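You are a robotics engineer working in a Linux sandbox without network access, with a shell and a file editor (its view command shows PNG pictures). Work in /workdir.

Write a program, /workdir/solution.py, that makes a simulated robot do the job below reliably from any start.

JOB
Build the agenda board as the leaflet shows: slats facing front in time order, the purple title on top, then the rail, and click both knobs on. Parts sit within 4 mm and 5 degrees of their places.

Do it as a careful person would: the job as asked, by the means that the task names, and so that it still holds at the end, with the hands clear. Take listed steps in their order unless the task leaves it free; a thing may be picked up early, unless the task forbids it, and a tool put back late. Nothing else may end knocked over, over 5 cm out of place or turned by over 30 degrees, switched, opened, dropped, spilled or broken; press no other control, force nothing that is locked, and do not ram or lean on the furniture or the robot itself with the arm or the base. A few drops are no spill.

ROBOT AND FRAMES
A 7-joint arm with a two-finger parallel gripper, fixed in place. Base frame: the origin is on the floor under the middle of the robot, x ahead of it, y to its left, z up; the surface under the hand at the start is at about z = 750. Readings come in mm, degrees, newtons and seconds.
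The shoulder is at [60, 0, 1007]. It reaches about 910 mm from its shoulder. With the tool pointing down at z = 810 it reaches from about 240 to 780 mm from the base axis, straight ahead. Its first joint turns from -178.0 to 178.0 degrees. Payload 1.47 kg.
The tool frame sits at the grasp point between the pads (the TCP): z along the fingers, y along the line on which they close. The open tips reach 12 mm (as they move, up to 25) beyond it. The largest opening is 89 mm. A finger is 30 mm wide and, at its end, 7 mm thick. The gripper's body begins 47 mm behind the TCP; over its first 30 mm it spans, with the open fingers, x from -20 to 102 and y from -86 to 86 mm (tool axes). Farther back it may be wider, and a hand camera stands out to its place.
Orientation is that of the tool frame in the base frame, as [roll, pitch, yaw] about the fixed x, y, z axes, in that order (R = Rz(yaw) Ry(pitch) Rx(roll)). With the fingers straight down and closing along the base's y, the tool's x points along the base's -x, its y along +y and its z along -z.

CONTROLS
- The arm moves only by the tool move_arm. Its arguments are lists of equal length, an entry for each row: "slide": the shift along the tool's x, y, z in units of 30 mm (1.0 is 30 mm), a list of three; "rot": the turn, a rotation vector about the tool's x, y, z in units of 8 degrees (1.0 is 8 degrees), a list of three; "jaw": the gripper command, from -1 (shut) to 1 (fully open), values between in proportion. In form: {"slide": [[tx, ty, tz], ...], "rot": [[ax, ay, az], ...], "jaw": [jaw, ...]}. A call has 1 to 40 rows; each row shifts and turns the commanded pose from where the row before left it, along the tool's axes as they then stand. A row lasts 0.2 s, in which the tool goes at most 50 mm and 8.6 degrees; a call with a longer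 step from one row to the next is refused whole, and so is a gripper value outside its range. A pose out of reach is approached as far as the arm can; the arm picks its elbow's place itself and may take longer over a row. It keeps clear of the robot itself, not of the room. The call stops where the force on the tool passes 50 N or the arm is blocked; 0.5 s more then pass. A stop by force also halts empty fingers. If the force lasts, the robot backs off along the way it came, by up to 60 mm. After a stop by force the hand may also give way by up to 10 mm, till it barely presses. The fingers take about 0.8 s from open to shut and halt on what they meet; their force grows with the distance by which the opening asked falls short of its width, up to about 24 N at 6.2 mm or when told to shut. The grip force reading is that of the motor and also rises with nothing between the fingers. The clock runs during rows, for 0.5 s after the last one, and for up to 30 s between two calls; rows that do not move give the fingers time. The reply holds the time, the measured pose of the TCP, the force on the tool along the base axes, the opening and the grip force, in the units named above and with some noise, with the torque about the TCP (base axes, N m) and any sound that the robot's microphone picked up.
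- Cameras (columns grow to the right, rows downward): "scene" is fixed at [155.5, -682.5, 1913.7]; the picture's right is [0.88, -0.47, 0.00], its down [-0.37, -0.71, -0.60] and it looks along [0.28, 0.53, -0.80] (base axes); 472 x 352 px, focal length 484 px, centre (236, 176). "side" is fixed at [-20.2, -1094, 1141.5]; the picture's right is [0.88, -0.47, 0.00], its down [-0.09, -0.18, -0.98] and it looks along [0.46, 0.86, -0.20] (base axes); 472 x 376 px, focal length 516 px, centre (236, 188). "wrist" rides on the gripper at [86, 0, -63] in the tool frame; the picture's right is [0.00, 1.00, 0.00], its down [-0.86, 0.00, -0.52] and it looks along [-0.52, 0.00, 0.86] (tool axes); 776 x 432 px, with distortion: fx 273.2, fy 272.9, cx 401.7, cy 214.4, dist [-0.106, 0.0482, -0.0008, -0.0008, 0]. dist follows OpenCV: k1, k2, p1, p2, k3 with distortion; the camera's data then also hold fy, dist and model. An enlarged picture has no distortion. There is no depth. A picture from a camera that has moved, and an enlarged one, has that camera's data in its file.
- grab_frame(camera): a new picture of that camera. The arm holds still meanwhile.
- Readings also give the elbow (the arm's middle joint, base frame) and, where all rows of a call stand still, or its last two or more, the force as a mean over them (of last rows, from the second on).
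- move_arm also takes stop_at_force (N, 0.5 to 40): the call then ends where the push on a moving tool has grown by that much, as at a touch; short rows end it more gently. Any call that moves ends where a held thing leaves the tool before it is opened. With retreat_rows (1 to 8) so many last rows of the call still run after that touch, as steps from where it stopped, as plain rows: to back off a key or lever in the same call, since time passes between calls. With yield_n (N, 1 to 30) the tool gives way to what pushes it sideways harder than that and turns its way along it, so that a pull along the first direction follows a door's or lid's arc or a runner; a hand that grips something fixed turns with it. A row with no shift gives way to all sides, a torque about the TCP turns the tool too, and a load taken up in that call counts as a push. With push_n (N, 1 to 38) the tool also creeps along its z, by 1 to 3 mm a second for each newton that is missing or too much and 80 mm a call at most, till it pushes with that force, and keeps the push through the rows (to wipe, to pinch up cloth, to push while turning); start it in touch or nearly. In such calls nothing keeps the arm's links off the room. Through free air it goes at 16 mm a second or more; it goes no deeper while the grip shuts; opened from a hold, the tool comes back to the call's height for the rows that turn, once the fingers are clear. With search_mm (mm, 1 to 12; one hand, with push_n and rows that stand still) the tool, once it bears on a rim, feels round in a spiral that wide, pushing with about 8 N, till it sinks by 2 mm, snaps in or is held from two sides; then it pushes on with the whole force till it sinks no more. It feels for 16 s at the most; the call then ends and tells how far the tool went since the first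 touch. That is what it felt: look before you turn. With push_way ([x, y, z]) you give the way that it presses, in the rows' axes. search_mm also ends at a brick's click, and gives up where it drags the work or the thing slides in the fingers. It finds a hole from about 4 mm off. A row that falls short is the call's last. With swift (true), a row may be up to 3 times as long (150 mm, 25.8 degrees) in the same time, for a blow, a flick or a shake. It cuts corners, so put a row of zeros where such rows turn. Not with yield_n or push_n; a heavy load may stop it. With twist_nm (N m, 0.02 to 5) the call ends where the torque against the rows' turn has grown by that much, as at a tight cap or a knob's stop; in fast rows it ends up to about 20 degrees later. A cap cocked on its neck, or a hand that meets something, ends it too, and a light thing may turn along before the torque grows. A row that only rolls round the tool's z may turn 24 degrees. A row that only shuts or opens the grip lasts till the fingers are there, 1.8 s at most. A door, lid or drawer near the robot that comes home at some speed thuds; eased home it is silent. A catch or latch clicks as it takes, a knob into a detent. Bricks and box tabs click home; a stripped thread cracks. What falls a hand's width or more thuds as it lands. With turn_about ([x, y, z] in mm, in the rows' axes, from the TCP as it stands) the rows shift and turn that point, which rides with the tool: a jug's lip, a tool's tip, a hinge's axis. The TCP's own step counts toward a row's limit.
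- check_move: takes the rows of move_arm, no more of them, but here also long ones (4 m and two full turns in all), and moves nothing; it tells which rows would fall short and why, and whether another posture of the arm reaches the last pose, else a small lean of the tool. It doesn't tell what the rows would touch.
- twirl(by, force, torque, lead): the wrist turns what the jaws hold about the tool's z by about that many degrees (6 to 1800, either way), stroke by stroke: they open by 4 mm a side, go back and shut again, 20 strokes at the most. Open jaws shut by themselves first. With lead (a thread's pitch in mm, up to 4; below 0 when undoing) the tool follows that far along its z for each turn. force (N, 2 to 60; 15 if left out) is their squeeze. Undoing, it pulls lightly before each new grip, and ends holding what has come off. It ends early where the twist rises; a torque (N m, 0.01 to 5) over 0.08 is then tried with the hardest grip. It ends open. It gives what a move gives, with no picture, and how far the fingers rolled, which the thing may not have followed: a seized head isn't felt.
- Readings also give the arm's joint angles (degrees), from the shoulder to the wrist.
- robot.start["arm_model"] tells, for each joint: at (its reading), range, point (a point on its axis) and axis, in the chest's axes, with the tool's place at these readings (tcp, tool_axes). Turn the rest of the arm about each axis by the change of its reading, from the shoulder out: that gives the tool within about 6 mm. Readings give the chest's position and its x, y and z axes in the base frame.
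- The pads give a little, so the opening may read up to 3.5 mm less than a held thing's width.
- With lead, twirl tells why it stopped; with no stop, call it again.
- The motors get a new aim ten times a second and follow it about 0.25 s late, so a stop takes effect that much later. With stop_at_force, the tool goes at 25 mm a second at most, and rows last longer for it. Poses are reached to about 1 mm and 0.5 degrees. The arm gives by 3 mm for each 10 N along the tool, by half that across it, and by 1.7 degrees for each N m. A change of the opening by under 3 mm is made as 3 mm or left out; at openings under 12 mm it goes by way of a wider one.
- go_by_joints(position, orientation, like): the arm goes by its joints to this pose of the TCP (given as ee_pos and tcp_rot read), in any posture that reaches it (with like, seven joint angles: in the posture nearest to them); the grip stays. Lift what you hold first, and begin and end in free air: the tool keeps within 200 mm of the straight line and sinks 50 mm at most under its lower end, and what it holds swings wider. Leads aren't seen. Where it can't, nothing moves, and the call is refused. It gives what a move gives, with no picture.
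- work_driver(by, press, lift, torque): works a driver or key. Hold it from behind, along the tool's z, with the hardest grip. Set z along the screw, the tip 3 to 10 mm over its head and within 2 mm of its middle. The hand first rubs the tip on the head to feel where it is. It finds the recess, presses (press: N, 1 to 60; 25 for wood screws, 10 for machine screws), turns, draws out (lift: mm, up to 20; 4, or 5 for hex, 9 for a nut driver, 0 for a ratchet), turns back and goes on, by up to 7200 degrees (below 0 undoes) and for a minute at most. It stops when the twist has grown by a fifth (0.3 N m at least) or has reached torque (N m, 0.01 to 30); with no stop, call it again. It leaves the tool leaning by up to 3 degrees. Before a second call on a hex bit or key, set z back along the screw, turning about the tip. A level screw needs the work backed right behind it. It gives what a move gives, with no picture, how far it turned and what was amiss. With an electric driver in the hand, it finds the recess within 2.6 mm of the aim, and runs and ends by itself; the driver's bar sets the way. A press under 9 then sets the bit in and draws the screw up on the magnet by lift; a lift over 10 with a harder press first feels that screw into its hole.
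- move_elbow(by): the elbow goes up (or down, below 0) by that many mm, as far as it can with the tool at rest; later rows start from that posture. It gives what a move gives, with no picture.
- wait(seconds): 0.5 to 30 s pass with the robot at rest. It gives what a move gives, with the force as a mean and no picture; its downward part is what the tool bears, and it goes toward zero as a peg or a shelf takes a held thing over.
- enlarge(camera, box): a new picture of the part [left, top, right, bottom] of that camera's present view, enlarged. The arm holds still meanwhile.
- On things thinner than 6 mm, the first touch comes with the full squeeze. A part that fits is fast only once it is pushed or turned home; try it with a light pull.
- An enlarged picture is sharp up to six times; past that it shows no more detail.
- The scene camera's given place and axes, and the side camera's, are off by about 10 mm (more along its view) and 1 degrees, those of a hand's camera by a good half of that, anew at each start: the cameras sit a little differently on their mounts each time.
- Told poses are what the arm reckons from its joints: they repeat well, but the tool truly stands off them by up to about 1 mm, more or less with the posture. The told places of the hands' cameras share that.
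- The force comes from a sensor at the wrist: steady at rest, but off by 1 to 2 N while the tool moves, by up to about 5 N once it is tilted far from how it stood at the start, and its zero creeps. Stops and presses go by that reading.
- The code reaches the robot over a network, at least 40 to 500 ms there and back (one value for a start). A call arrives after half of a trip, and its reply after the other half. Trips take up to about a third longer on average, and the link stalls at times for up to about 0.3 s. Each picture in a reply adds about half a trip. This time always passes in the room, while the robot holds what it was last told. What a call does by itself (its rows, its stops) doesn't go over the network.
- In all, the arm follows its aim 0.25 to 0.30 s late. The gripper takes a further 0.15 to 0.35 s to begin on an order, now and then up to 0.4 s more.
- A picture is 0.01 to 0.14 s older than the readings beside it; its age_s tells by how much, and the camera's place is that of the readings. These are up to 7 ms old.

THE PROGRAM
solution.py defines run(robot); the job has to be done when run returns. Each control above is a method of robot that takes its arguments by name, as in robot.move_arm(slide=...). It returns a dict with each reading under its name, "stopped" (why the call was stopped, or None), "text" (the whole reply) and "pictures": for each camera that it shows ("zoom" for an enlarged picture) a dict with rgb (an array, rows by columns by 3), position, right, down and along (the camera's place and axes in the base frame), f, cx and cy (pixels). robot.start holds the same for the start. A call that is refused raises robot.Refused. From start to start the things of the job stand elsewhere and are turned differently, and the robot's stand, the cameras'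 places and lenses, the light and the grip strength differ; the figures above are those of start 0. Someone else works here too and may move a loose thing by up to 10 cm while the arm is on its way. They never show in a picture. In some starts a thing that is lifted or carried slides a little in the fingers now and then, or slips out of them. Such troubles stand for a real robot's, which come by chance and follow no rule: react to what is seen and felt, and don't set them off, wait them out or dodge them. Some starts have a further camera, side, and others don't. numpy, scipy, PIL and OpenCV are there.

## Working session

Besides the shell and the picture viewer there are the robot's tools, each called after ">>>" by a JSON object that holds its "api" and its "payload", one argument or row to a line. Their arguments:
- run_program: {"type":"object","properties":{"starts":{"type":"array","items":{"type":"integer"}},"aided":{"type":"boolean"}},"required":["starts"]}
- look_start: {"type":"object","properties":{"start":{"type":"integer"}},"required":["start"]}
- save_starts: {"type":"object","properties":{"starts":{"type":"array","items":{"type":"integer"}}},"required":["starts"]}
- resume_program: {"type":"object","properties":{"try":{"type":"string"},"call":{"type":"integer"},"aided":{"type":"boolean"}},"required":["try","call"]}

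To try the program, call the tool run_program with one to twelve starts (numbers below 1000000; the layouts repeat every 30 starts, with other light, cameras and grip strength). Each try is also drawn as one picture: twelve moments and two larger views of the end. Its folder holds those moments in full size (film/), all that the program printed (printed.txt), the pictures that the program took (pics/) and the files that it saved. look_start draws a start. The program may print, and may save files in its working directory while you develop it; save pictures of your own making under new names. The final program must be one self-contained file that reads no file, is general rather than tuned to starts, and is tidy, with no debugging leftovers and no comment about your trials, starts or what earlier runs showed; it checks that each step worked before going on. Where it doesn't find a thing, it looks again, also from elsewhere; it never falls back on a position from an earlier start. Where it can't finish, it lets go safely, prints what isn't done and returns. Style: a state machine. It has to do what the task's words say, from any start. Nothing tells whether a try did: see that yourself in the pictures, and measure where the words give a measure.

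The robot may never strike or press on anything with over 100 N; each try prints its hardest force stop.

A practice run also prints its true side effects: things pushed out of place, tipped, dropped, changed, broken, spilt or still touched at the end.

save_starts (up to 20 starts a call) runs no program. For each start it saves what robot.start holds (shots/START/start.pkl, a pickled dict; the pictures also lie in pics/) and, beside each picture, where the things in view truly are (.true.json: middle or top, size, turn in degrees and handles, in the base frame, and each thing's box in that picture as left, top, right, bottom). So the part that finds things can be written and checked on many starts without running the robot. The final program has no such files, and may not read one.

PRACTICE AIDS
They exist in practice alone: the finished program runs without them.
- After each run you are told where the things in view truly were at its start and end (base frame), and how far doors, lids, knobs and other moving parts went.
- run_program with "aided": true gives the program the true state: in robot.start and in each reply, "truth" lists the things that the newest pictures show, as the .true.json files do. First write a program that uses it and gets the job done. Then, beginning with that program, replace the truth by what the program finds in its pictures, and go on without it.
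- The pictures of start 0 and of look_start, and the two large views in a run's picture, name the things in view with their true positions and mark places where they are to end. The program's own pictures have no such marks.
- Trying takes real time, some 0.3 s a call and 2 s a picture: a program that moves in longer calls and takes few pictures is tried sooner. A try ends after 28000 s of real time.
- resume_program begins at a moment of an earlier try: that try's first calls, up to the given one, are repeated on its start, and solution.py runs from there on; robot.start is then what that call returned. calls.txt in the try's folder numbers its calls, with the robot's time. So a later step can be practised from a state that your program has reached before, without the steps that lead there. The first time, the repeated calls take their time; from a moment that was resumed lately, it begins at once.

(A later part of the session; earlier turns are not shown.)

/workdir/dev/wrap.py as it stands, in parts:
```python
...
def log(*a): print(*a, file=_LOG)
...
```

```bash
cd /workdir/runs; awk '/== FIND orange/,/== SURVEY red/' 027_start120/log.txt | grep -v 'contrast\|print' | cut -c1-185
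```

```text
== FIND orange call 159 real 384
  route [array([ 297.,  243., 1036.])] 0.0s
   #160 334.8 move7  [296.4, 243.0, 1035.1] [179.9, -32.3, 45.6] F[0.2, 0.6, -0.2] w88.3 j[72, -58, -22, 158, -32, 48, 24] e[8, -218, 1203]  
   ?? text out of reach, approached as far as the arm can: row 1
   #161 336.4 move0  [295.8, 243.3, 1035.5] [180.0, -32.3, 45.6] F[0.3, 0.6, -0.2] w88.3 j[54, -55, -7, 160, -11, 43, 8] e[-57, -174, 1218]  
   #162 enlarge [378, 82, 541, 221] (436, 776, 3) f820.0
  L051_SLAT sup 0.99 d [-14.34  -1.29  -0.32] r [ 0.08 -0.    1.08] at [439.92 300.79 755.68] r[  0.08  -0.   -81.52] 0.5s
== PLAN orange call 162 real 389
  grasp [-8.    0.   34.62] r[180. -20. 180.] lean 12 direct True
== PICK orange call 162 real 389
   #163 339.6 move1  [295.8, 243.2, 1035.7] [180.0, -32.3, 45.6] F[0.3, 0.7, -0.3] w20.3 j[54, -55, -7, 160, -11, 43, 9] e[-57, -174, 1218]  
   #164 341.0 go_b0  [296.1, 242.9, 1035.9] [180.0, -32.3, 45.6] F[0.3, 0.5, -0.1] w20.3 j[46, -54, 0, 160, 0, 42, 0] e[-86, -149, 1220]  
  route [array([433., 308., 824.])] 0.0s
   #165 344.0 move10  [432.9, 308.0, 823.6] [167.1, -19.4, 102.8] F[0.2, 0.6, -0.5] w20.3 j[83, 12, -43, 138, 58, 22, -111] e[107, 95, 1285]  
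   #166 enlarge [335, 87, 465, 316] (436, 776, 3) f507.6
  L052_SLAT sup 1.00 d [-0.11  1.19 -0.05] r [ 0.   -0.01 -0.28] at [441.08 301.08 755.64] r[  0.08  -0.02 -81.8 ] 0.1s
   #167 347.2 move8 4 [434.6, 308.6, 790.2] [167.1, -19.4, 102.8] F[0.4, 0.4, -0.1] w20.3 j[78, 19, -37, 135, 71, 22, -122] e[119, 124, 1271]  
   #168 348.7 move1  [434.4, 308.5, 790.1] [167.3, -19.5, 102.6] F[-0.1, 0.5, 0.3] w5.1 j[78, 19, -38, 135, 70, 22, -121] e[119, 124, 1271]  
   #169 351.0 move7 12 [433.7, 307.5, 823.7] [167.3, -19.5, 102.7] F[0.5, 0.4, -4.1] w6.4 j[82, 12, -42, 138, 58, 22, -111] e[109, 93, 1285]  
== GAUGE orange call 169 real 400
   #170 enlarge [348, 74, 477, 178] (436, 776, 3) f1096.9
  L053_SLAT sup 0.97 d [0.27 1.29 0.  ] r [-0.07 -0.    0.1 ] at [443.5  300.81 789.71] r[ 11.95  -0.02 -81.69] 0.1s
== CARRY orange call 170 real 401
  route [array([ 507.,  175., 1018.]), array([ 507.,  105., 1018.])] 0.0s
   #171 355.9 move16  [506.3, 174.7, 1018.7] [-179.9, -20.4, -7.4] F[-0.1, 0.6, -0.9] w4.8 j[65, -15, -36, 126, -26, 52, 50] e[73, -44, 1301]  
   #172 357.4 move2  [506.2, 104.7, 1018.8] [-179.9, -19.9, -7.4] F[0.3, 0.6, -0.6] w4.8 j[59, -22, -38, 131, -29, 52, 43] e[52, -77, 1294]  
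== INSERT orange call 172 real 407
   #173 enlarge [347, 56, 476, 177] (436, 776, 3) f937.4
  L054_SLAT sup 0.94 d [0.49 0.57 0.  ] r [ 0.03 -0.    0.18] at [498.9  103.99 983.83] r[ -0.15  -0.1  172.36] 0.1s
  L055_POST sup 0.89 d [-0.38 -1.05  0.62] r [0.11 0.01 0.02] at [603.28  90.64 758.17] r[ -0.11  -0.03 172.39] 0.4s
   #174 359.9 move3 4 [508.5, 104.8, 1007.9] [179.8, -11.9, -7.2] F[0.1, 0.6, -0.6] w4.8 j[64, -16, -45, 125, -20, 58, 36] e[73, -58, 1299]  
   #175 362.1 move6 3.5 [508.3, 105.0, 997.9] [179.8, -12.0, -7.2] F[0.2, 0.4, -0.2] w4.8 j[64, -16, -45, 126, -20, 56, 36] e[74, -56, 1299]  
   #176 363.4 move2 3.5 [511.6, 103.9, 997.7] [179.8, -12.0, -7.2] F[0.1, 0.7, -0.3] w4.8 j[64, -15, -46, 126, -20, 56, 36] e[76, -53, 1300]  
   #177 366.8 move12 3.5 [505.6, 104.8, 978.9] [179.8, -19.7, -7.4] F[0.2, 0.6, -0.6] w4.8 j[60, -19, -41, 135, -30, 45, 45] e[60, -68, 1297]  
   #178 368.9 move13 5 [506.2, 105.5, 960.5] [-179.8, -20.4, -7.5] F[0.5, 0.8, -0.5] w4.8 j[59, -18, -41, 138, -31, 41, 46] e[63, -61, 1298]  stopped in row 6: the force on the tool cha
   #179 371.7 move9 9 [506.4, 105.3, 918.8] [179.9, -19.6, -7.4] F[0.8, 0.6, 4.5] w4.8 j[59, -12, -43, 140, -29, 33, 45] e[79, -39, 1302]  
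== RELEASE orange call 179 real 423
   #180 373.6 move1  [506.2, 105.3, 919.0] [179.9, -19.6, -7.4] F[0.2, 0.6, -0.3] w20.8 j[59, -12, -43, 140, -29, 33, 45] e[78, -39, 1302]  
   #181 375.8 move6  [505.6, 104.6, 1016.5] [179.9, -20.1, -7.4] F[0.0, 0.7, -0.3] w20.8 j[57, -21, -36, 131, -28, 51, 43] e[50, -73, 1296]  
== CHECK orange call 181 real 427
   #182 377.9 move1  [505.8, 104.6, 1016.3] [179.9, -20.1, -7.4] F[0.1, 0.7, -0.2] w88.8 j[57, -21, -36, 131, -28, 51, 43] e[50, -72, 1296]  
  route [array([ 440.,  187., 1068.])] 0.0s
   #183 380.3 move7  [439.5, 187.4, 1068.0] [179.9, -2.7, 26.4] F[0.4, 0.2, 0.1] w88.8 j[72, -18, -39, 114, -12, 77, 10] e[76, -58, 1299]  
   #184 enlarge [432, 39, 621, 249] (436, 776, 3) f534.2
  L056_SLAT sup 1.00 d [-0.    0.43  0.07] r [0.01 0.   0.13] at [498.58 104.94 882.12] r[  0.01   0.   172.5 ] 0.1s
== FIND red call 184 real 431
  route [array([ 457.,  283., 1035.])] 0.0s
   #185 383.2 move6  [456.4, 283.3, 1033.9] [-180.0, -34.2, 35.7] F[0.0, 0.7, -0.2] w88.8 j[70, -24, -34, 139, -27, 29, 19] e[62, -82, 1293]  
   #186 enlarge [356, 91, 538, 215] (436, 776, 3) f920.6
  L057_SLAT sup 0.13 d [-5.78 -3.63  0.  ] r [-0.01  0.   -7.48] at [600.76 325.16 756.  ] r[ -0.01   0.   -90.07] 0.5s
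  route [array([ 472.,  204., 1034.])] 0.0s
   #187 385.9 move3  [471.4, 203.3, 1033.8] [-180.0, -35.6, 26.5] F[0.2, 0.5, -0.4] w88.8 j[62, -31, -34, 144, -35, 30, 25] e[31, -115, 1280]  
   ?? text out of reach, approached as far as the arm can: row 1
   #188 387.1 move0  [471.4, 203.4, 1032.4] [-180.0, -35.5, 26.5] F[0.2, 0.5, -0.2] w88.8 j[53, -29, -26, 145, -26, 27, 19] e[19, -94, 1286]  
   #189 enlarge [331, 102, 529, 203] (436, 776, 3) f1037.3
  L058_SLAT sup 0.19 d [ 48.42 -13.3   -0.01] r [ 0.01 -0.   -6.79] at [615.45 190.31 755.99] r[  0.01   0.   -86.53] 0.5s
  route [array([ 448.,  359., 1035.])] 0.0s
   #190 390.2 move4  [447.4, 359.4, 1035.3] [-179.9, -32.9, 42.7] F[0.4, 0.5, -0.1] w88.8 j[69, -12, -25, 131, -11, 28, 8] e[75, -23, 1303]  
   #191 enlarge [372, 86, 541, 219] (436, 776, 3) f857.4
  L059_SLAT sup 0.18 d [24.6   4.4   0.01] r [ 0.    0.   -4.93] at [602.2  376.39 756.01] r[  0.     0.   -87.52] 0.5s
!! TROUBLE FIND the red was not found
== RECOVER red call 191 real 441
== SURVEY red call 191 real 441
```

```bash
cd /workdir/runs; grep -v 'contrast\|print' 027_start119/log.txt | awk '/== INSERT/,0' | head -62 | cut -c1-185
```

```text
== INSERT post call 42 real 162
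   #43 enlarge [337, 128, 466, 241] (436, 776, 3) f1038.9
   #44 enlarge [330, 204, 459, 386] (436, 776, 3) f627.3
  L018_POST sup 0.90 d [0.44 0.41 0.36] r [ 0.08 -0.08 -0.16] at [482.9  129.09 810.09] r[  0.02  -0.   -91.36] 1.6s
  L019_PLINTH sup 1.00 d [ 6.38 -0.88  1.18] r [-0.02  0.01 -0.27] at [525.23  20.94 751.25] r[ -0.01  -0.02 -92.2 ] 0.3s
   #45 95.6 move12 4 [529.0, 128.5, 992.5] [179.6, -20.3, -2.6] F[0.4, 0.1, -1.4] w23.9 j[0, -11, 17, 130, -6, 41, 24] e[54, 15, 1304]  
   #46 96.6 move2  [530.0, 127.8, 993.5] [179.6, -20.3, -2.6] F[-0.1, -0.1, -1.3] w23.9 j[0, -11, 17, 130, -6, 41, 24] e[55, 15, 1304]  
   #47 97.6 move2  [529.1, 128.2, 993.3] [179.6, -20.3, -2.5] F[0.0, -0.2, -1.2] w23.9 j[0, -11, 17, 130, -6, 41, 24] e[54, 15, 1304]  
   #48 99.6 move7 5 [529.1, 127.8, 960.7] [179.6, -20.5, -2.6] F[0.3, -0.7, 2.1] w23.9 j[0, -9, 17, 134, -8, 36, 26] e[66, 16, 1304]  
== RELEASE post call 48 real 174
   #49 enlarge [334, 188, 464, 260] (436, 776, 3) f1616.5
   #50 enlarge [331, 204, 460, 384] (436, 776, 3) f635.0
  L020_POST sup 0.89 d [ 0.5  -0.14 -0.72] r [-0.28 -0.12 -0.15] at [529.99 125.55 759.3 ] r[  0.08  -0.32 -91.78] 0.5s
   #51 101.5 move1  [529.2, 127.6, 958.8] [179.5, -20.6, -2.6] F[0.2, 0.1, -0.2] w40.3 j[0, -8, 18, 134, -8, 35, 26] e[66, 16, 1304]  
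   #52 102.9 move4  [528.8, 127.6, 1024.0] [179.6, -20.6, -2.5] F[0.1, 0.0, -0.2] w40.3 j[0, -13, 16, 127, -5, 46, 22] e[45, 15, 1304]  
== CHECK post call 52 real 178
   #53 104.5 move1  [529.0, 127.6, 1023.9] [179.6, -20.6, -2.5] F[0.1, 0.0, -0.6] w88.7 j[0, -13, 16, 127, -5, 46, 22] e[45, 15, 1304]  
  route [array([ 408.,  119., 1035.])] 0.0s
   #54 106.8 move5  [408.6, 117.9, 1034.6] [179.7, -33.6, 18.9] F[0.2, 0.0, -0.5] w88.7 j[14, -48, 4, 158, 6, 36, -4] e[-116, -40, 1244]  
   #55 enlarge [374, 91, 503, 195] (436, 776, 3) f1102.8
  L021_POST sup 0.56 d [-1.1   5.26 -0.67] r [ 0.06 -0.17  0.45] at [528.32 128.36 756.86] r[  0.06  -0.17 -91.48] 0.3s
  route [array([ 425.,   66., 1036.])] 0.0s
   #56 109.2 move2  [424.5, 66.1, 1035.3] [179.9, -32.0, 10.2] F[0.1, 0.0, -0.7] w88.7 j[7, -46, 3, 156, 3, 38, -2] e[-112, -20, 1249]  
   #57 enlarge [279, 90, 408, 190] (436, 776, 3) f1137.8
  L022_POST sup 0.44 d [-1.03  0.43 -0.09] r [-0.05  0.08 -0.32] at [523.3  128.91 757.44] r[ -0.05   0.08 -92.25] 0.3s
  route [array([ 419.,  164., 1043.])] 0.0s
   #58 110.8 move3  [418.2, 164.8, 1042.0] [-180.0, -23.6, 24.3] F[0.2, 0.0, -0.8] w88.7 j[16, -35, 7, 144, 6, 47, -4] e[-62, -29, 1277]  
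   #59 enlarge [430, 111, 559, 192] (436, 776, 3) f1393.4
  L023_POST sup 0.36 d [-5.03  3.25  0.06] r [-0.08 -0.1  -1.31] at [526.19 132.5  757.59] r[ -0.07  -0.1  -93.23] 0.6s
!! TROUBLE CHECK the post doesn't show in its place
== RECOVER post call 59 real 186
== FIND post call 59 real 186
  route [array([ 619., -250., 1039.])] 0.0s
   #60 114.4 move12  [618.7, -250.3, 1038.1] [-179.8, -27.6, -24.0] F[0.5, -0.2, -0.4] w88.7 j[-9, 7, -16, 108, 4, 38, -3] e[142, -28, 1292]  
   #61 enlarge [223, 46, 399, 224] (436, 776, 3) f633.1
  route [array([ 709., -167., 1063.])] 0.0s
   #62 116.1 move4  [708.6, -166.4, 1063.2] [179.7, -6.1, -14.5] F[-0.1, -0.2, -0.5] w88.7 j[-10, 42, -11, 43, 7, 90, -2] e[290, -49, 1190]  
   #63 enlarge [387, 68, 571, 246] (436, 776, 3) f635.6
  L024_POST sup 0.57 d [ 0.62  1.01 -0.24] r [ 0.  -0.  -0.3] at [ 730.19 -229.6   756.4 ] r[ -0.08   0.11 118.88] 0.6s
  L025_POST sup 0.57 d [ 0.05  0.03 -0.05] r [-0.    0.   -0.21] at [ 730.14 -229.57  756.35] r[ -0.08   0.11 118.67] 0.8s
  L026_POST sup 0.72 d [-0.03  0.09  0.18] r [-0.  0.  0.] at [ 730.07 -229.64  756.53] r[ -0.08   0.11 118.67] 0.4s
  L027_POST sup 0.43 d [-0.67 -0.   -0.04] r [-0.  0.  0.] at [ 730.46 -230.16  756.31] r[ -0.08   0.11 118.67] 0.3s
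  L028_POST sup 0.50 d [ 0.69 -1.04 -4.21] r [0.   0.   0.91] at [ 731.7  -228.43  752.39] r[  0.     0.   120.08] 1.1s
  L029_POST sup 0.52 d [ 0.07 -0.06 -0.  ] r [0.   0.   0.51] at [ 731.72 -228.34  752.39] r[  0.     0.   120.59] 0.5s
  L030_POST sup 0.55 d [0.16 0.02 0.09] r [0. 0. 0.] at [ 731.63 -228.2   752.48] r[  0.     0.   120.59] 0.2s
  L031_POST sup 0.60 d [-0.59 -0.05  0.11] r [0. 0. 0.] at [ 732.07 -228.82  752.49] r[  0.     0.   120.59] 0.2s
  L032_POST sup 0.30 d [ 1.96  2.76 -4.68] r [0.   0.   1.81] at [ 730.77 -232.91  751.92] r[   0.      0.   -149.02] 1.2s
  L033_POST sup 0.30 d [-0.01 -0.03  0.05] r [0.   0.   0.03] at [ 730.77 -232.87  751.98] r[   0.      0.   -148.98] 0.6s
  L034_POST sup 0.27 d [-0.03 -0.02 -0.01] r [0. 0. 0.] at [ 730.78 -232.85  751.97] r[   0.      0.   -148.98] 0.2s
  L035_POST sup 0.32 d [0.   0.01 0.  ] r [0. 0. 0.] at [ 730.77 -232.89  751.98] r[   0.      0.   -148.98] 0.2s
  L036_POST sup 0.48 d [-0.67 -0.99 -0.91] r [ 0.    0.   -0.05] at [ 729.95 -229.44  755.69] r[  0.     0.   -60.87] 1.8s
  L037_POST sup 0.46 d [-0.01 -0.16  0.81] r [ 0.    0.   -0.65] at [ 729.81 -229.51  756.51] r[  0.     0.   -61.52] 0.6s
  L038_POST sup 0.59 d [ 0.02 -0.12  0.19] r [0. 0. 0.] at [ 729.71 -229.58  756.7 ] r[  0.     0.   -61.52] 0.2s
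  L039_POST sup 0.42 d [ 0.86  0.31 -0.1 ] r [0. 0. 0.] at [ 730.49 -230.12  756.41] r[  0.     0.   -61.52] 0.2s
  L040_POST sup 0.30 d [ 4.59 -3.12 -2.46] r [0.   0.   1.95] at [ 736.66 -230.03  754.14] r[ 0.    0.   31.13] 2.1s
  L041_POST sup 0.30 d [-0.01  0.    0.01] r [ 0.    0.   -0.03] at [ 736.65 -230.03  754.15] r[ 0.   0.  31.1] 0.5s
  L042_POST sup 0.34 d [-0.02 -0.    0.03] r [0. 0. 0.] at [ 736.64 -230.04  754.18] r[ 0.   0.  31.1] 0.2s
  L043_POST sup 0.29 d [ 0.38 -0.72 -0.03] r [0. 0. 0.] at [ 737.35 -230.45  754.12] r[ 0.   0.  31.1] 0.2s
  route [array([ 521.,  106., 1069.])] 0.0s
   #64 129.2 move9  [520.2, 106.4, 1067.7] [-179.9, -2.0, 12.9] F[-0.1, 0.1, -0.8] w88.7 j[12, -3, 1, 104, 0, 77, 0] e[96, 9, 1302]  
   #65 enlarge [286, 85, 455, 261] (436, 776, 3) f655.2
  route [array([ 408.,  119., 1035.])] 0.0s
```

```bash
cd /workdir/runs; grep -v 'contrast' 027_start119/log.txt | awk '/== FIND/{exit} {print}' | cut -c1-185; grep -h calib 027*/log.txt 021*/log.txt | cut -c1-150
```

```text
== SURVEY post call 0 real 0
   #1 1.8 move6  [391.0, -34.3, 1163.5] [179.6, 0.1, 179.9] F[0.0, 0.1, -0.4] w88.7 j[69, -44, -42, 106, -29, 107, -153] e[31, -177, 1245]  
   #2 5.3 go_b0  [430.6, -189.2, 1162.9] [-180.0, -28.9, -27.0] F[0.6, -0.4, -0.5] w88.7 j[-67, -39, 27, 125, 26, 63, -20] e[25, 144, 1265]  
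  route [array([ 431., -190., 1163.])] 0.0s
   #3 6.1 move1  [430.5, -189.0, 1162.8] [179.9, -28.9, -26.9] F[0.5, -0.4, -0.5] w88.7 j[-67, -39, 27, 125, 26, 63, -20] e[25, 144, 1265]  
   ?? text out of reach, approached as far as the arm can: row 1
   #4 7.4 move0  [430.6, -189.9, 1162.8] [-180.0, -28.9, -26.9] F[0.2, -0.6, -0.1] w88.7 j[-36, -33, 6, 126, 6, 59, -5] e[-31, 73, 1281]  
   #5 grab_frame  (432, 776, 3) f273.2
  route [array([ 432.,  263., 1164.])] 0.0s
   #6 11.3 move12  [432.0, 262.6, 1163.7] [180.0, -28.0, 35.1] F[0.1, -0.3, -0.5] w88.7 j[0, -28, 27, 119, 19, 60, -14] e[-39, 24, 1287]  
   #7 grab_frame  (432, 776, 3) f273.2
== STUDY post call 7 real 9
  spot dark (517,21,86) (511,-87,86) (522,129,86) (701,-592,93) (807,-5,86) 0.9s
  route [array([ 641.,  -50., 1082.])] 0.0s
   #8 15.3 move10  [640.6, -50.8, 1081.7] [-179.9, 0.0, 40.6] F[0.2, -0.1, -0.3] w88.7 j[-11, 23, 9, 68, -3, 89, -44] e[222, -24, 1255]  
   #9 enlarge [170, 21, 424, 254] (436, 776, 3) f484.1
  L001_PLINTH sup 1.00 d [-1.13 -1.16 -6.16] r [-0.8   0.15  1.05] at [518.01  19.54 743.84] r[-0.8   0.15 86.64] 0.5s
  route [array([ 522.,  197., 1042.])] 0.0s
   #10 20.7 move20  [521.7, 196.0, 1042.1] [179.9, -38.4, -79.8] F[0.0, -0.4, -0.4] w88.7 j[16, 18, 28, 88, -40, 99, 126] e[184, 62, 1270]  
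   #11 enlarge [340, 36, 502, 274] (436, 776, 3) f480.1
  L002_PLINTH sup 0.99 d [ 1.01  0.33 -7.22] r [ 0.1  -0.29 -0.15] at [517.71  20.68 742.78] r[ 0.1  -0.29 86.49] 0.6s
  route [array([ 316.,   47., 1041.])] 0.0s
   #12 24.2 move7  [316.4, 47.5, 1042.6] [179.6, -39.7, -33.2] F[0.3, -0.5, -0.3] w88.7 j[26, -66, 11, 161, -28, 69, 72] e[-165, -100, 1174]  
   #13 enlarge [223, 61, 458, 246] (436, 776, 3) f611.0
  L003_PLINTH sup 0.99 d [ 2.39 -1.31 -4.92] r [ 0.1  -0.22  0.06] at [519.28  22.49 745.08] r[ 0.1  -0.22 86.62] 0.6s
  route [array([ 506., -156., 1042.])] 0.0s
   #14 29.2 move15  [505.3, -156.8, 1041.3] [180.0, -38.5, 83.9] F[-0.1, -0.1, -0.5] w88.7 j[86, -76, -70, 95, -36, 96, -70] e[90, -283, 1094]  
   #15 31.1 move0  [505.3, -156.5, 1041.8] [-179.8, -38.8, 83.9] F[-0.5, 0.4, -0.2] w88.7 j[97, -17, -125, 96, 22, 89, -115] e[117, -110, 1278]  
   #16 enlarge [336, 36, 467, 267] (436, 776, 3) f497.2
  L004_PLINTH sup 0.99 d [-0.83 -1.69 -5.65] r [-0.42  0.07 -0.38] at [520.11  19.94 744.35] r[-0.43  0.07 86.21] 0.5s
  calib [ 2.43 -6.47 -6.89] [-0.5  -0.09 -1.67] [519.36  21.81 750.03] r[-0.   -0.   88.07] 0.8
  print 0.035
  print 0.0
  print 0.0
  print 0.0
  print 0.0
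  print 0.0
  print 0.283
  print 0.0
  spot wood (719,-192,125) (447,362,104) (690,-158,135) (470,288,115) (741,-231,115) 0.6s
  spot metal (507,-275,81) (494,-377,83) (796,287,88) (528,-176,79) (628,-559,0) 3.9s
  spot black (676,-463,0) (583,-265,0) (586,-334,0) (469,-106,0) (748,-457,0) 1.2s
  spot blue (556,349,103) (572,268,100) (544,442,95) (337,485,0) (587,189,100) 5.5s
  spot teal (655,372,103) (674,293,103) (635,454,109) (674,206,92) (601,536,115) 4.4s
  spot green (490,328,103) (472,406,103) (506,247,100) (520,167,100) (447,484,109) 6.2s
  spot yellow (590,351,103) (606,268,100) (568,433,106) (609,186,92) (572,518,92) 6.3s
  spot orange (461,313,97) (471,233,97) (453,398,89) (613,344,103) (472,148,89) 6.9s
  spot red (621,361,103) (604,440,106) (639,282,103) (575,-515,57) (619,-447,57) 8.1s
  spot purple (521,341,103) (539,262,103) (503,420,103) (554,183,100) (484,499,103) 8.4s
  calib [ 4.08  3.8  -0.6 ] [ 0.08  0.35 -0.01] [567.6  171.5  750.01] r[0.   0.   2.63] 0.99
  calib [  4.84  -5.47 -10.19] [ 0.36  0.34 -0.41] [507.68 232.02 749.97] r[ 0.    0.   61.16] 1.0
  calib [-3.53  4.52  1.61] [-0.81 -0.08  0.36] [616.67 261.27 750.03] r[ -0.   -0.  168.1] 0.99
  calib [ 2.19 -3.51 -3.87] [ 0.1  -0.25 -0.18] [619.25  56.18 750.04] r[ 0.  -0.   0.7] 0.95
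  calib [-3.24 -2.11  2.67] [-0.1   0.08  0.31] [442.1   35.46 750.  ] r[-0.   -0.   72.39] 0.98
  calib [ 1.79 -1.25 -3.28] [ 0.04 -0.17  0.37] [475.61 178.18 749.63] r[  0.    -0.   152.33] 0.97
  calib [ 0.57  1.09 -3.22] [-0.09 -0.87 -0.57] [565.32  76.76 750.18] r[  0.    -0.   150.85] 0.98
  calib [-4.24 -4.34 -2.08] [-0.34  0.18 -0.13] [555.2   61.07 750.06] r[ -0.     0.   171.64] 1.0
  calib [-1.55 -2.91 -5.88] [ 0.4  -0.46 -0.34] [576.74 -16.77 749.95] r[-0.   -0.   11.24] 0.99
  calib [ 2.43 -6.47 -6.89] [-0.5  -0.09 -1.67] [519.36  21.81 750.03] r[-0.   -0.   88.07] 0.8
  calib [ -3.99  -5.72 -11.79] [-0.54 -0.4   0.27] [498.64 105.37 750.05] r[  0.    -0.   172.37] 0.97
  calib [-0.82  5.47 -2.93] [-0.01  0.14  0.31] [520.69 137.01 750.  ] r[ 0.    0.   17.53] 1.0
  calib [-1.96  3.1   5.53] [-0.11 -0.06  0.24] [580.17  24.95 750.  ] r[-0.   -0.   -0.93] 0.99
  calib [-4.04  0.78 -3.62] [ 0.23 -0.15  0.17] [584.11  53.37 750.06] r[  0.    -0.   146.38] 0.98
  calib [  4.94  -5.11 -10.24] [ 0.41  0.35 -0.42] [507.68 231.95 749.98] r[ 0.    0.   61.17] 1.0
  calib [-3.8   0.58 -4.63] [-0.03  0.03 -0.56] [475.02  38.2  749.97] r[-0.    0.    5.17] 0.99
  calib [  5.15  -0.18 -11.79] [ 0.45  0.01 -0.12] [480.5    0.28 749.98] r[0.   0.   4.35] 0.97
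  calib [1.61 3.6  1.96] [-0.28 -0.02 -0.13] [502.6  157.08 750.03] r[-0.    0.    7.95] 0.97
  calib [-3.38  4.74  1.63] [-0.79 -0.11  0.45] [616.79 261.07 750.13] r[ -0.    -0.   168.01] 0.99
  calib [-4.62  2.91  0.16] [-0.28 -0.09 -0.04] [544.39  35.59 750.02] r[ -0.    -0.   174.65] 0.95
  calib [ 2.06 -3.53 -3.9 ] [ 0.09 -0.23 -0.14] [619.28  56.09 750.08] r[0.   0.   0.66] 0.95
  calib [-3.57  4.11 -8.06] [ 0.04 -0.24 -0.76] [676.85 112.05 749.95] r[  0.    -0.   164.96] 0.98
  calib [ 3.41  3.07 -5.14] [0.2  0.01 0.27] [519.44 153.73 749.96] r[ -0.    -0.   171.79] 0.97
  calib [2.65 0.99 6.89] [-0.16 -0.14  0.81] [544.81 135.89 750.36] r[  0.     0.   146.63] 0.97
```

View /workdir/runs/027_start120/film.png

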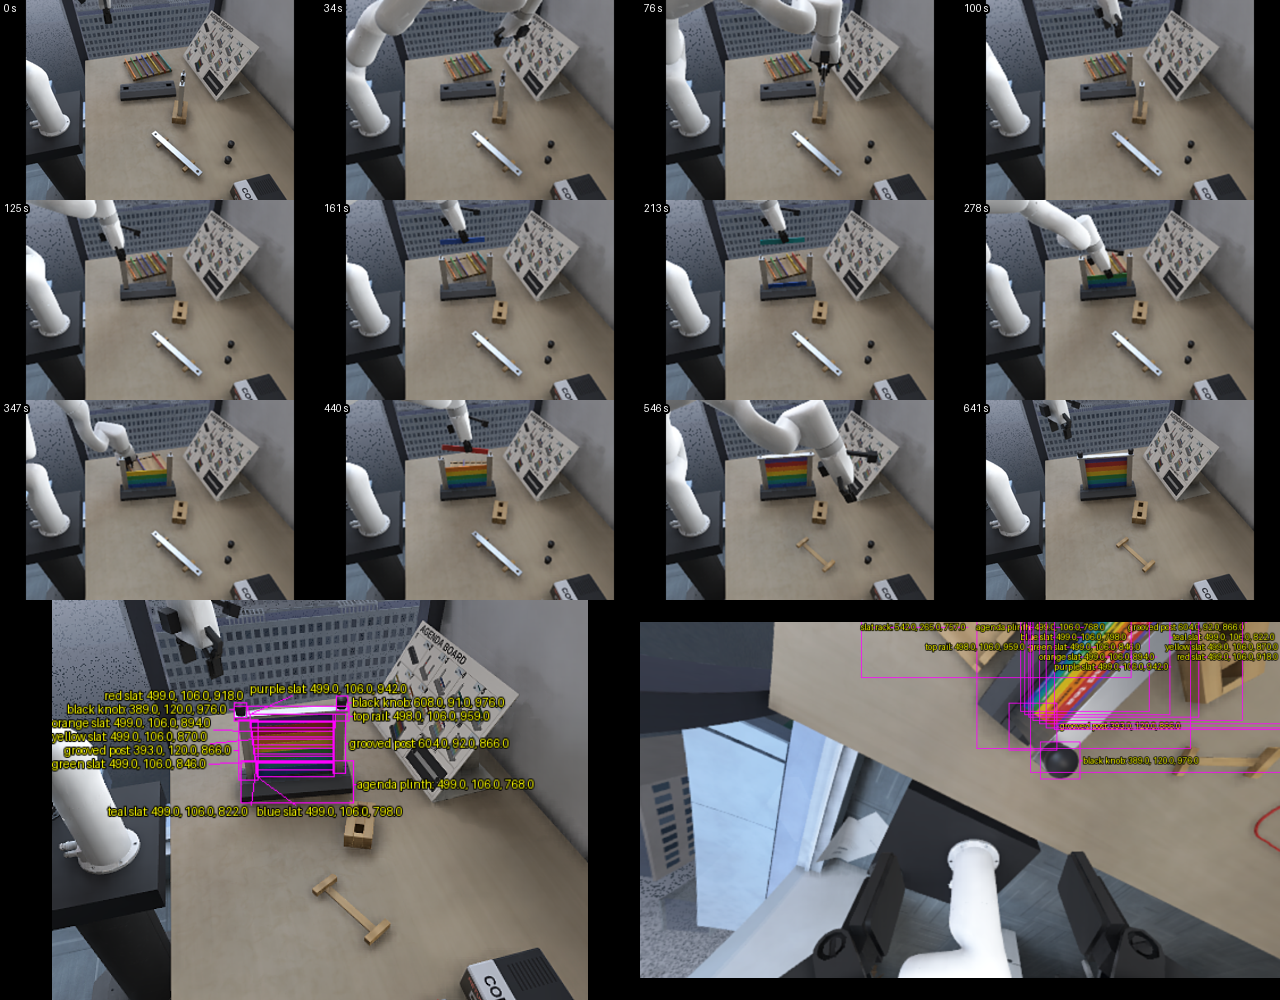

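```bash
cd /workdir/dev; cat > t37.py <<'E'
import re,glob,numpy as np,collections,sys
rows=collections.defaultdict(list)
for d in sorted(sum([glob.glob('/workdir/runs/'+p) for p in sys.argv[1:]],[])):
    L=open(d+'/log.txt').read().split('\n'); lean=0; prev=None; st=None
    for l in L:
        m=re.match(r'  grasp .* lean (\S+)',l)
        if m: lean=float(m[1])
        if l.startswith('=='): st=l.split()[1:3]
        m=re.match(r'\s+#(\d+) \S+ move(\d+) (\S*) (\[.*?\]) (\[.*?\]) F(\[.*?\]) w(\S+).* e\[.*?\](.*)',l)
        if m:
            F=np.array(eval(m[6]))
            if st[0]=='PICK' and m[3]=='12':
                k=st[1] if st[1] in('post','rail','knob') else f'slat{abs(lean):.0f}'
                rows[k].append((round(F[2]-pre[2],1),round(float(np.hypot(*(prev-pre)[:2])),1),float(m[7]),d[-12:],st[1],m[8].strip()[:12]))
            pre,prev=prev,F
for k,v in sorted(rows.items()):
    v.sort(); print(k,len(v),'dFz',np.percentile([r[0] for r in v],(0,5,50,95,100)).round(1),'side at grip',np.percentile([r[1] for r in v],(50,95,100)).round(1),[r for r in v[:2]])
E
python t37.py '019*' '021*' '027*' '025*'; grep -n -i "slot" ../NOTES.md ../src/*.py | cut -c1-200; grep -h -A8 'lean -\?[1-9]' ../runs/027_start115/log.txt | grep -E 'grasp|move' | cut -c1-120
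```

```text
knob 61 dFz [-1.  -0.6 -0.2  0.1  0.4] side at grip [0.2 0.5 0.8] [(np.float64(-1.0), 0.5, 24.5, '027_start110', 'knob', ''), (np.float64(-0.9), 0.0, 24.7, '021_start110', 'knob', '')]
post 86 dFz [-1.8 -1.6 -1.3 -1.  -0.8] side at grip [0.2 0.5 0.9] [(np.float64(-1.8), 0.2, 17.9, '/019_start68', 'post', ''), (np.float64(-1.7), 0.2, 17.9, '021_start111', 'post', '')]
rail 47 dFz [-1.8 -1.5 -1.2 -0.9 -0.5] side at grip [0.2 0.5 0.5] [(np.float64(-1.8), 0.5, 22.1, '021_start110', 'rail', ''), (np.float64(-1.6), 0.4, 22.0, '021_start112', 'rail', '')]
slat0 228 dFz [-1.  -0.8 -0.4  0.   0.5] side at grip [0.2 0.6 1.1] [(np.float64(-1.0), 0.2, 4.8, '/025_start11', 'green', ''), (np.float64(-0.9), 0.1, 4.7, '021_start112', 'red', '')]
slat12 2 dFz [-4.  -3.8 -2.1 -0.4 -0.2] side at grip [0.6 0.6 0.6] [(np.float64(-4.0), 0.5, 6.4, '027_start120', 'orange', ''), (np.float64(-0.2), 0.6, 4.8, '021_start107', 'red', '')]
slat16 3 dFz [-2.4 -2.2 -0.6 -0.4 -0.4] side at grip [0.4 0.8 0.8] [(np.float64(-2.4), 0.4, 5.1, '021_start113', 'yellow', ''), (np.float64(-0.6), 0.8, 5.2, '021_start107', 'teal', '')]
slat4 73 dFz [-1.  -0.9 -0.4 -0.2  0.1] side at grip [0.3 0.8 1.6] [(np.float64(-1.0), 0.2, 4.8, '021_start106', 'yellow', ''), (np.float64(-1.0), 0.5, 4.9, '/027_start68', 'blue', '')]
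slat8 18 dFz [-0.7 -0.6 -0.4 -0.2 -0.1] side at grip [0.4 1.1 2.2] [(np.float64(-0.7), 0.1, 4.8, '/025_start13', 'red', ''), (np.float64(-0.6), 0.2, 4.8, '027_start110', 'yellow', '')]
../src/a_geometry.py:249:BLOCK_SOCKET_X, HOLDER_FLOOR, SLOT_DEPTH, REST_HEIGHT = 30.0, 6.0, 9.0, 14.0
../src/f_grasps.py:23:        return at @ pose((0, 0, SLOT_DEPTH), (self.lean, 0, 0)) @ level(z=-SLOT_DEPTH)
../src/f_grasps.py:46:    """Grasps from either end. A slat has play in its slot, so a far one can be taken leaning."""
  grasp [-8.    0.   32.62] r[180. -20. 180.] lean 4 direct True
   #71 140.2 move1  [441.4, 384.1, 1035.6] [-179.8, -31.2, 45.3] F[-0.2, 0.4, -0.5] w18.9 j[30, -8, 15, 127, 5, 30, -4] 
   #72 142.7 move8  [590.4, 424.8, 821.4] [175.7, -20.1, 94.6] F[-0.3, 0.2, -0.7] w18.9 j[23, 42, 16, 88, 8, 37, -66] e[
   #74 145.4 move8 4 [592.0, 424.0, 788.0] [175.6, -20.1, 94.6] F[-0.3, 0.6, -0.2] w18.9 j[23, 46, 16, 88, 8, 34, -67] e
  grasp [-8.    0.   33.62] r[180. -20. 180.] lean 8 direct True
   #94 185.1 move1  [541.7, 394.4, 1035.7] [-179.9, -32.3, 39.2] F[-0.2, 0.5, -0.3] w20.5 j[37, 7, 2, 111, 0, 30, 0] e[1
   #95 187.8 move9  [690.1, 429.6, 822.8] [171.3, -19.6, 96.3] F[-0.4, 0.8, -0.5] w20.5 j[24, 60, 12, 57, 5, 48, -68] e[
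   #97 190.6 move8 4 [692.9, 429.2, 789.7] [171.2, -19.6, 96.3] F[-0.4, 0.6, -0.1] w20.5 j[24, 63, 13, 56, 4, 46, -69] e
  grasp [-8.    0.   32.62] r[180. -20. 180.] lean 4 direct True
   #195 368.6 move1  [509.3, 382.7, 1035.7] [179.9, -32.9, 40.5] F[0.1, 0.5, 0.1] w19.2 j[77, 1, -37, 118, 1, 28, 0] e[1
   #196 371.3 move9  [663.6, 428.9, 822.5] [175.8, -19.8, 94.9] F[0.3, 0.3, -0.6] w19.2 j[41, 57, -17, 60, 36, 56, -80] 
   #198 374.1 move8 4 [664.3, 427.8, 788.7] [175.8, -19.9, 94.8] F[0.2, 0.4, 0.0] w19.2 j[41, 60, -18, 60, 39, 53, -82] 
```

```bash
cd /workdir; ls; wc -l src/*.py; cat src/e_arm.py
```

```text
dev
pics
runs
shots
solution.py
src
start0
tmp
   281 src/a_geometry.py
   283 src/b_vision.py
   117 src/c_survey.py
   173 src/d_motion.py
   160 src/e_arm.py
   180 src/f_grasps.py
   836 src/g_builder.py
  2030 total


# ----------------------------------------------------------------------------------- arm

class Trouble(Exception):
    """A step did not work."""


class Arm:
    """The robot's controls in terms of poses: `tool` is where the tool is, `aim` where it was sent."""

    def __init__(self, robot):
        self.robot = robot
        self.sounds = ""
        self.bias = np.eye(4)                          # the steady error of the pose readings
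        self._note(robot.start)
        self.aim, self.opening = self.tool, FULL_OPENING
        self.mount = np.eye(4)
        self.wide_angle = Picture(robot.start["pictures"]["wrist"], self.mount)
        self.lens = inv(self.tool) @ self.wide_angle.told
        self.pairs = [(self.reading, self.wide_angle.told)]

    def _note(self, reply):
        self.reading = np.eye(4)
        self.reading[:3, :3] = Rotation.from_euler("xyz", reply["tcp_rot"], degrees=True).as_matrix()
        self.tool = pose(reply["ee_pos"]) @ self.bias @ self.reading
        self.reading[:3, 3] = reply["ee_pos"]
        self.width, self.elbow = reply["width"], np.array(reply["elbow"])
        self.joints = np.array(reply["joint angles"], float)
        self.sounds += str(reply.get("heard", ""))

    @property
    def twisted(self):
        return abs(self.joints[2]) > 60

    @property
    def elbow_drift(self):
        """How far the elbow has swung from the place for which routes are planned."""
        return norm(self.elbow - posture(self.tool)[1])

    def follow(self, poses, **options):
        """Sends the tool through the poses, one a row; false if it was stopped on the way."""
        for first in range(0, len(poses), 40):
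            rows = np.array(poses[first:first + 40])
            steps = inv(np.array([self.aim, *rows[:-1]])) @ rows
            reply = self.robot.move_arm(slide=(steps[:, :3, 3] / 30).tolist(),
                                        rot=[(turn_of(step) / 8).tolist() for step in steps],
                                        jaw=[2 * self.opening / FULL_OPENING - 1] * len(rows), **options)
            self._note(reply)
            if reply["stopped"] or "leant on" in reply["text"]:
                way = np.vstack([line_between(start, goal, 0.25, 0.25)
                                 for start, goal in zip([self.aim, *rows], rows)])
                marks = np.array([(0, 0, 0, 1), (100, 0, 0, 1), (0, 100, 0, 1)]).T
                self.aim = way[norm((way - self.tool) @ marks, axis=(1, 2)).argmin()]
                return False
            self.aim = rows[-1]
        return True

    def slide(self, *goals, step=40.0, **options):
        """Goes in straight lines through the goals, `step` mm a row."""
        return self.follow([row for start, goal in zip([self.aim, *goals], goals)
                            for row in line_between(start, goal, step, min(8.0, step))], **options)

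    def settle(self, goal, focus=(0, 0, 0)):
        """Shifts the aim until the tool's point `focus` stands where `goal` puts it. The arm
        turns in steps of half a degree, so only shifts can do that."""
        for gain in (1.0, 0.6):
            error = mapped(goal, focus) - mapped(self.tool, focus)
            if norm(error) < 0.85:
                break
            self.follow([pose(gain * error) @ self.aim] * 2)

    def travel(self, goal, obstacles, load=NOTHING):
        """Goes to the goal on a free route, with the boxes `load` in the hand."""
        legs = plan_route(self.aim, goal, np.concatenate([finger_boxes(self.width), load]), obstacles)
        if legs is None:
            raise Trouble("there is no free route")
        for poses in legs:
            if not self.slide(*poses[::-2][::-1], step=48.0):
                raise Trouble("the arm was stopped on its way")
        if self.elbow_drift > 90:
            self._note(self.robot.move_elbow(by=200))
        if difference(self.tool, goal)[0] > 2.5:
            self.follow([self.aim] * 3)
        if difference(self.tool, goal)[0] > 3:
            self.aim = self.tool
            self.slide(goal, step=10)
        error = (self.tool - goal)[:3, 3]
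        self.aim = pose(error * (1.0 if norm(error) > 3 else 0.3)) @ self.aim
        if norm(error) > 8:
            raise Trouble("the arm fell short")

    def rise_to(self, height):
        if height > self.aim[2, 3] + 1:
            self.slide(within_reach(raised(self.aim, height - self.aim[2, 3])), step=20)

    def leave(self, height):
        """Takes the open fingers off a part and up to that height."""
        if on_its_side(self.aim):
            self.slide(withdrawn(self.aim, 35), step=10)
        self.rise_to(height)

    def unfold(self, goal):
        """Rises and, if it can, goes by the joints to the goal, so that the elbow is up."""
        self.rise_to(goal[2, 3])
        like = self.joints.copy()
        like[::2] = azimuth(goal[:3, 3]), 0, 0, wrist_roll(goal)
        orientation = Rotation.from_matrix(goal[:3, :3]).as_euler("xyz", degrees=True)
        with contextlib.suppress(self.robot.Refused):
            self._note(self.robot.go_by_joints(position=goal[:3, 3].tolist(),
                                               orientation=orientation.tolist(), like=like.tolist()))
            self.aim = goal

    def set_opening(self, opening):
        if opening != self.opening:
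            self.opening = opening
            self.follow([self.aim])

    def _reconcile(self):
        """Fits the camera's place on the tool and the bias of the readings to all the pairs of a
        reading and a camera pose so far, so that both tell the same place of the tool."""
        errors = [inv(reading) @ camera @ inv(self.lens) for reading, camera in self.pairs]
        terms = [np.c_[np.eye(3), reading[:3, :3].T] for reading, _ in self.pairs]
        values = [np.c_[error[:3, 3], turn_of(error)] for error in errors]
        fit = np.linalg.lstsq(np.vstack([*terms, 0.6 * np.eye(6)[3:]]),
                              np.vstack([*values, np.zeros((3, 2))]), rcond=None)[0]
        self.lens, self.bias = pose(*fit[:3].T) @ self.lens, pose(*fit[3:].T)

    def _picture(self, data, margin=0.0):
        picture = Picture(data, self.mount)
        if difference(self.tool @ self.lens, picture.told)[0] < 2.5:
            self.pairs.append((self.reading, picture.told))
            self._reconcile()
        self.tool = picture.told @ inv(self.lens)
        picture.hand = list(self.tool @ grown([*finger_boxes(self.width), HAND_BODY[0]], margin))
        return picture

    def wide_picture(self):
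        return self._picture(self.robot.grab_frame(camera="wrist")["pictures"]["wrist"], 6.0)

    def close_picture(self, points, margin):
        """An enlarged picture of the points, as far as they are in view, and `margin` mm around."""
        around = (points[:, None] + margin * np.vstack([np.eye(3), -np.eye(3)])).reshape(-1, 3)
        pixels = self.wide_angle.project(mapped(inv(self.tool @ self.lens @ self.mount), around))
        size = self.wide_angle.size
        low, high = np.clip(pixels.min(axis=0), 0, size), np.clip(pixels.max(axis=0), 0, size)
        half = np.maximum(high - low, size / 6) / 2
        middle = np.clip((low + high) / 2, half, size - half)
        corners = np.rint([*middle - half, *middle + half]).astype(int).tolist()
        return self._picture(self.robot.enlarge(camera="wrist", box=corners)["pictures"]["zoom"])

    def overlook(self, eye, target, turn=0.0):
        """The tool pose that puts the camera at `eye`, or as near as it gets, looking at `target`;
        `turn` is the camera's heading relative to the way from the robot."""
        eye = eye + max(0.0, NEAREST_EYE - norm((eye - SHOULDER)[:2])) * toward(azimuth(eye))
        heading = azimuth(eye) + turn
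        ahead = np.degrees(np.arctan2((target - eye) @ toward(heading), eye[2] - target[2]))
        tool = aimed((0, 0, 0), heading, np.clip(ahead + 18, 0, 45))
        tool[:3, 3] = eye - mapped(tool, self.lens[:3, 3])
        return within_reach(tool)
```

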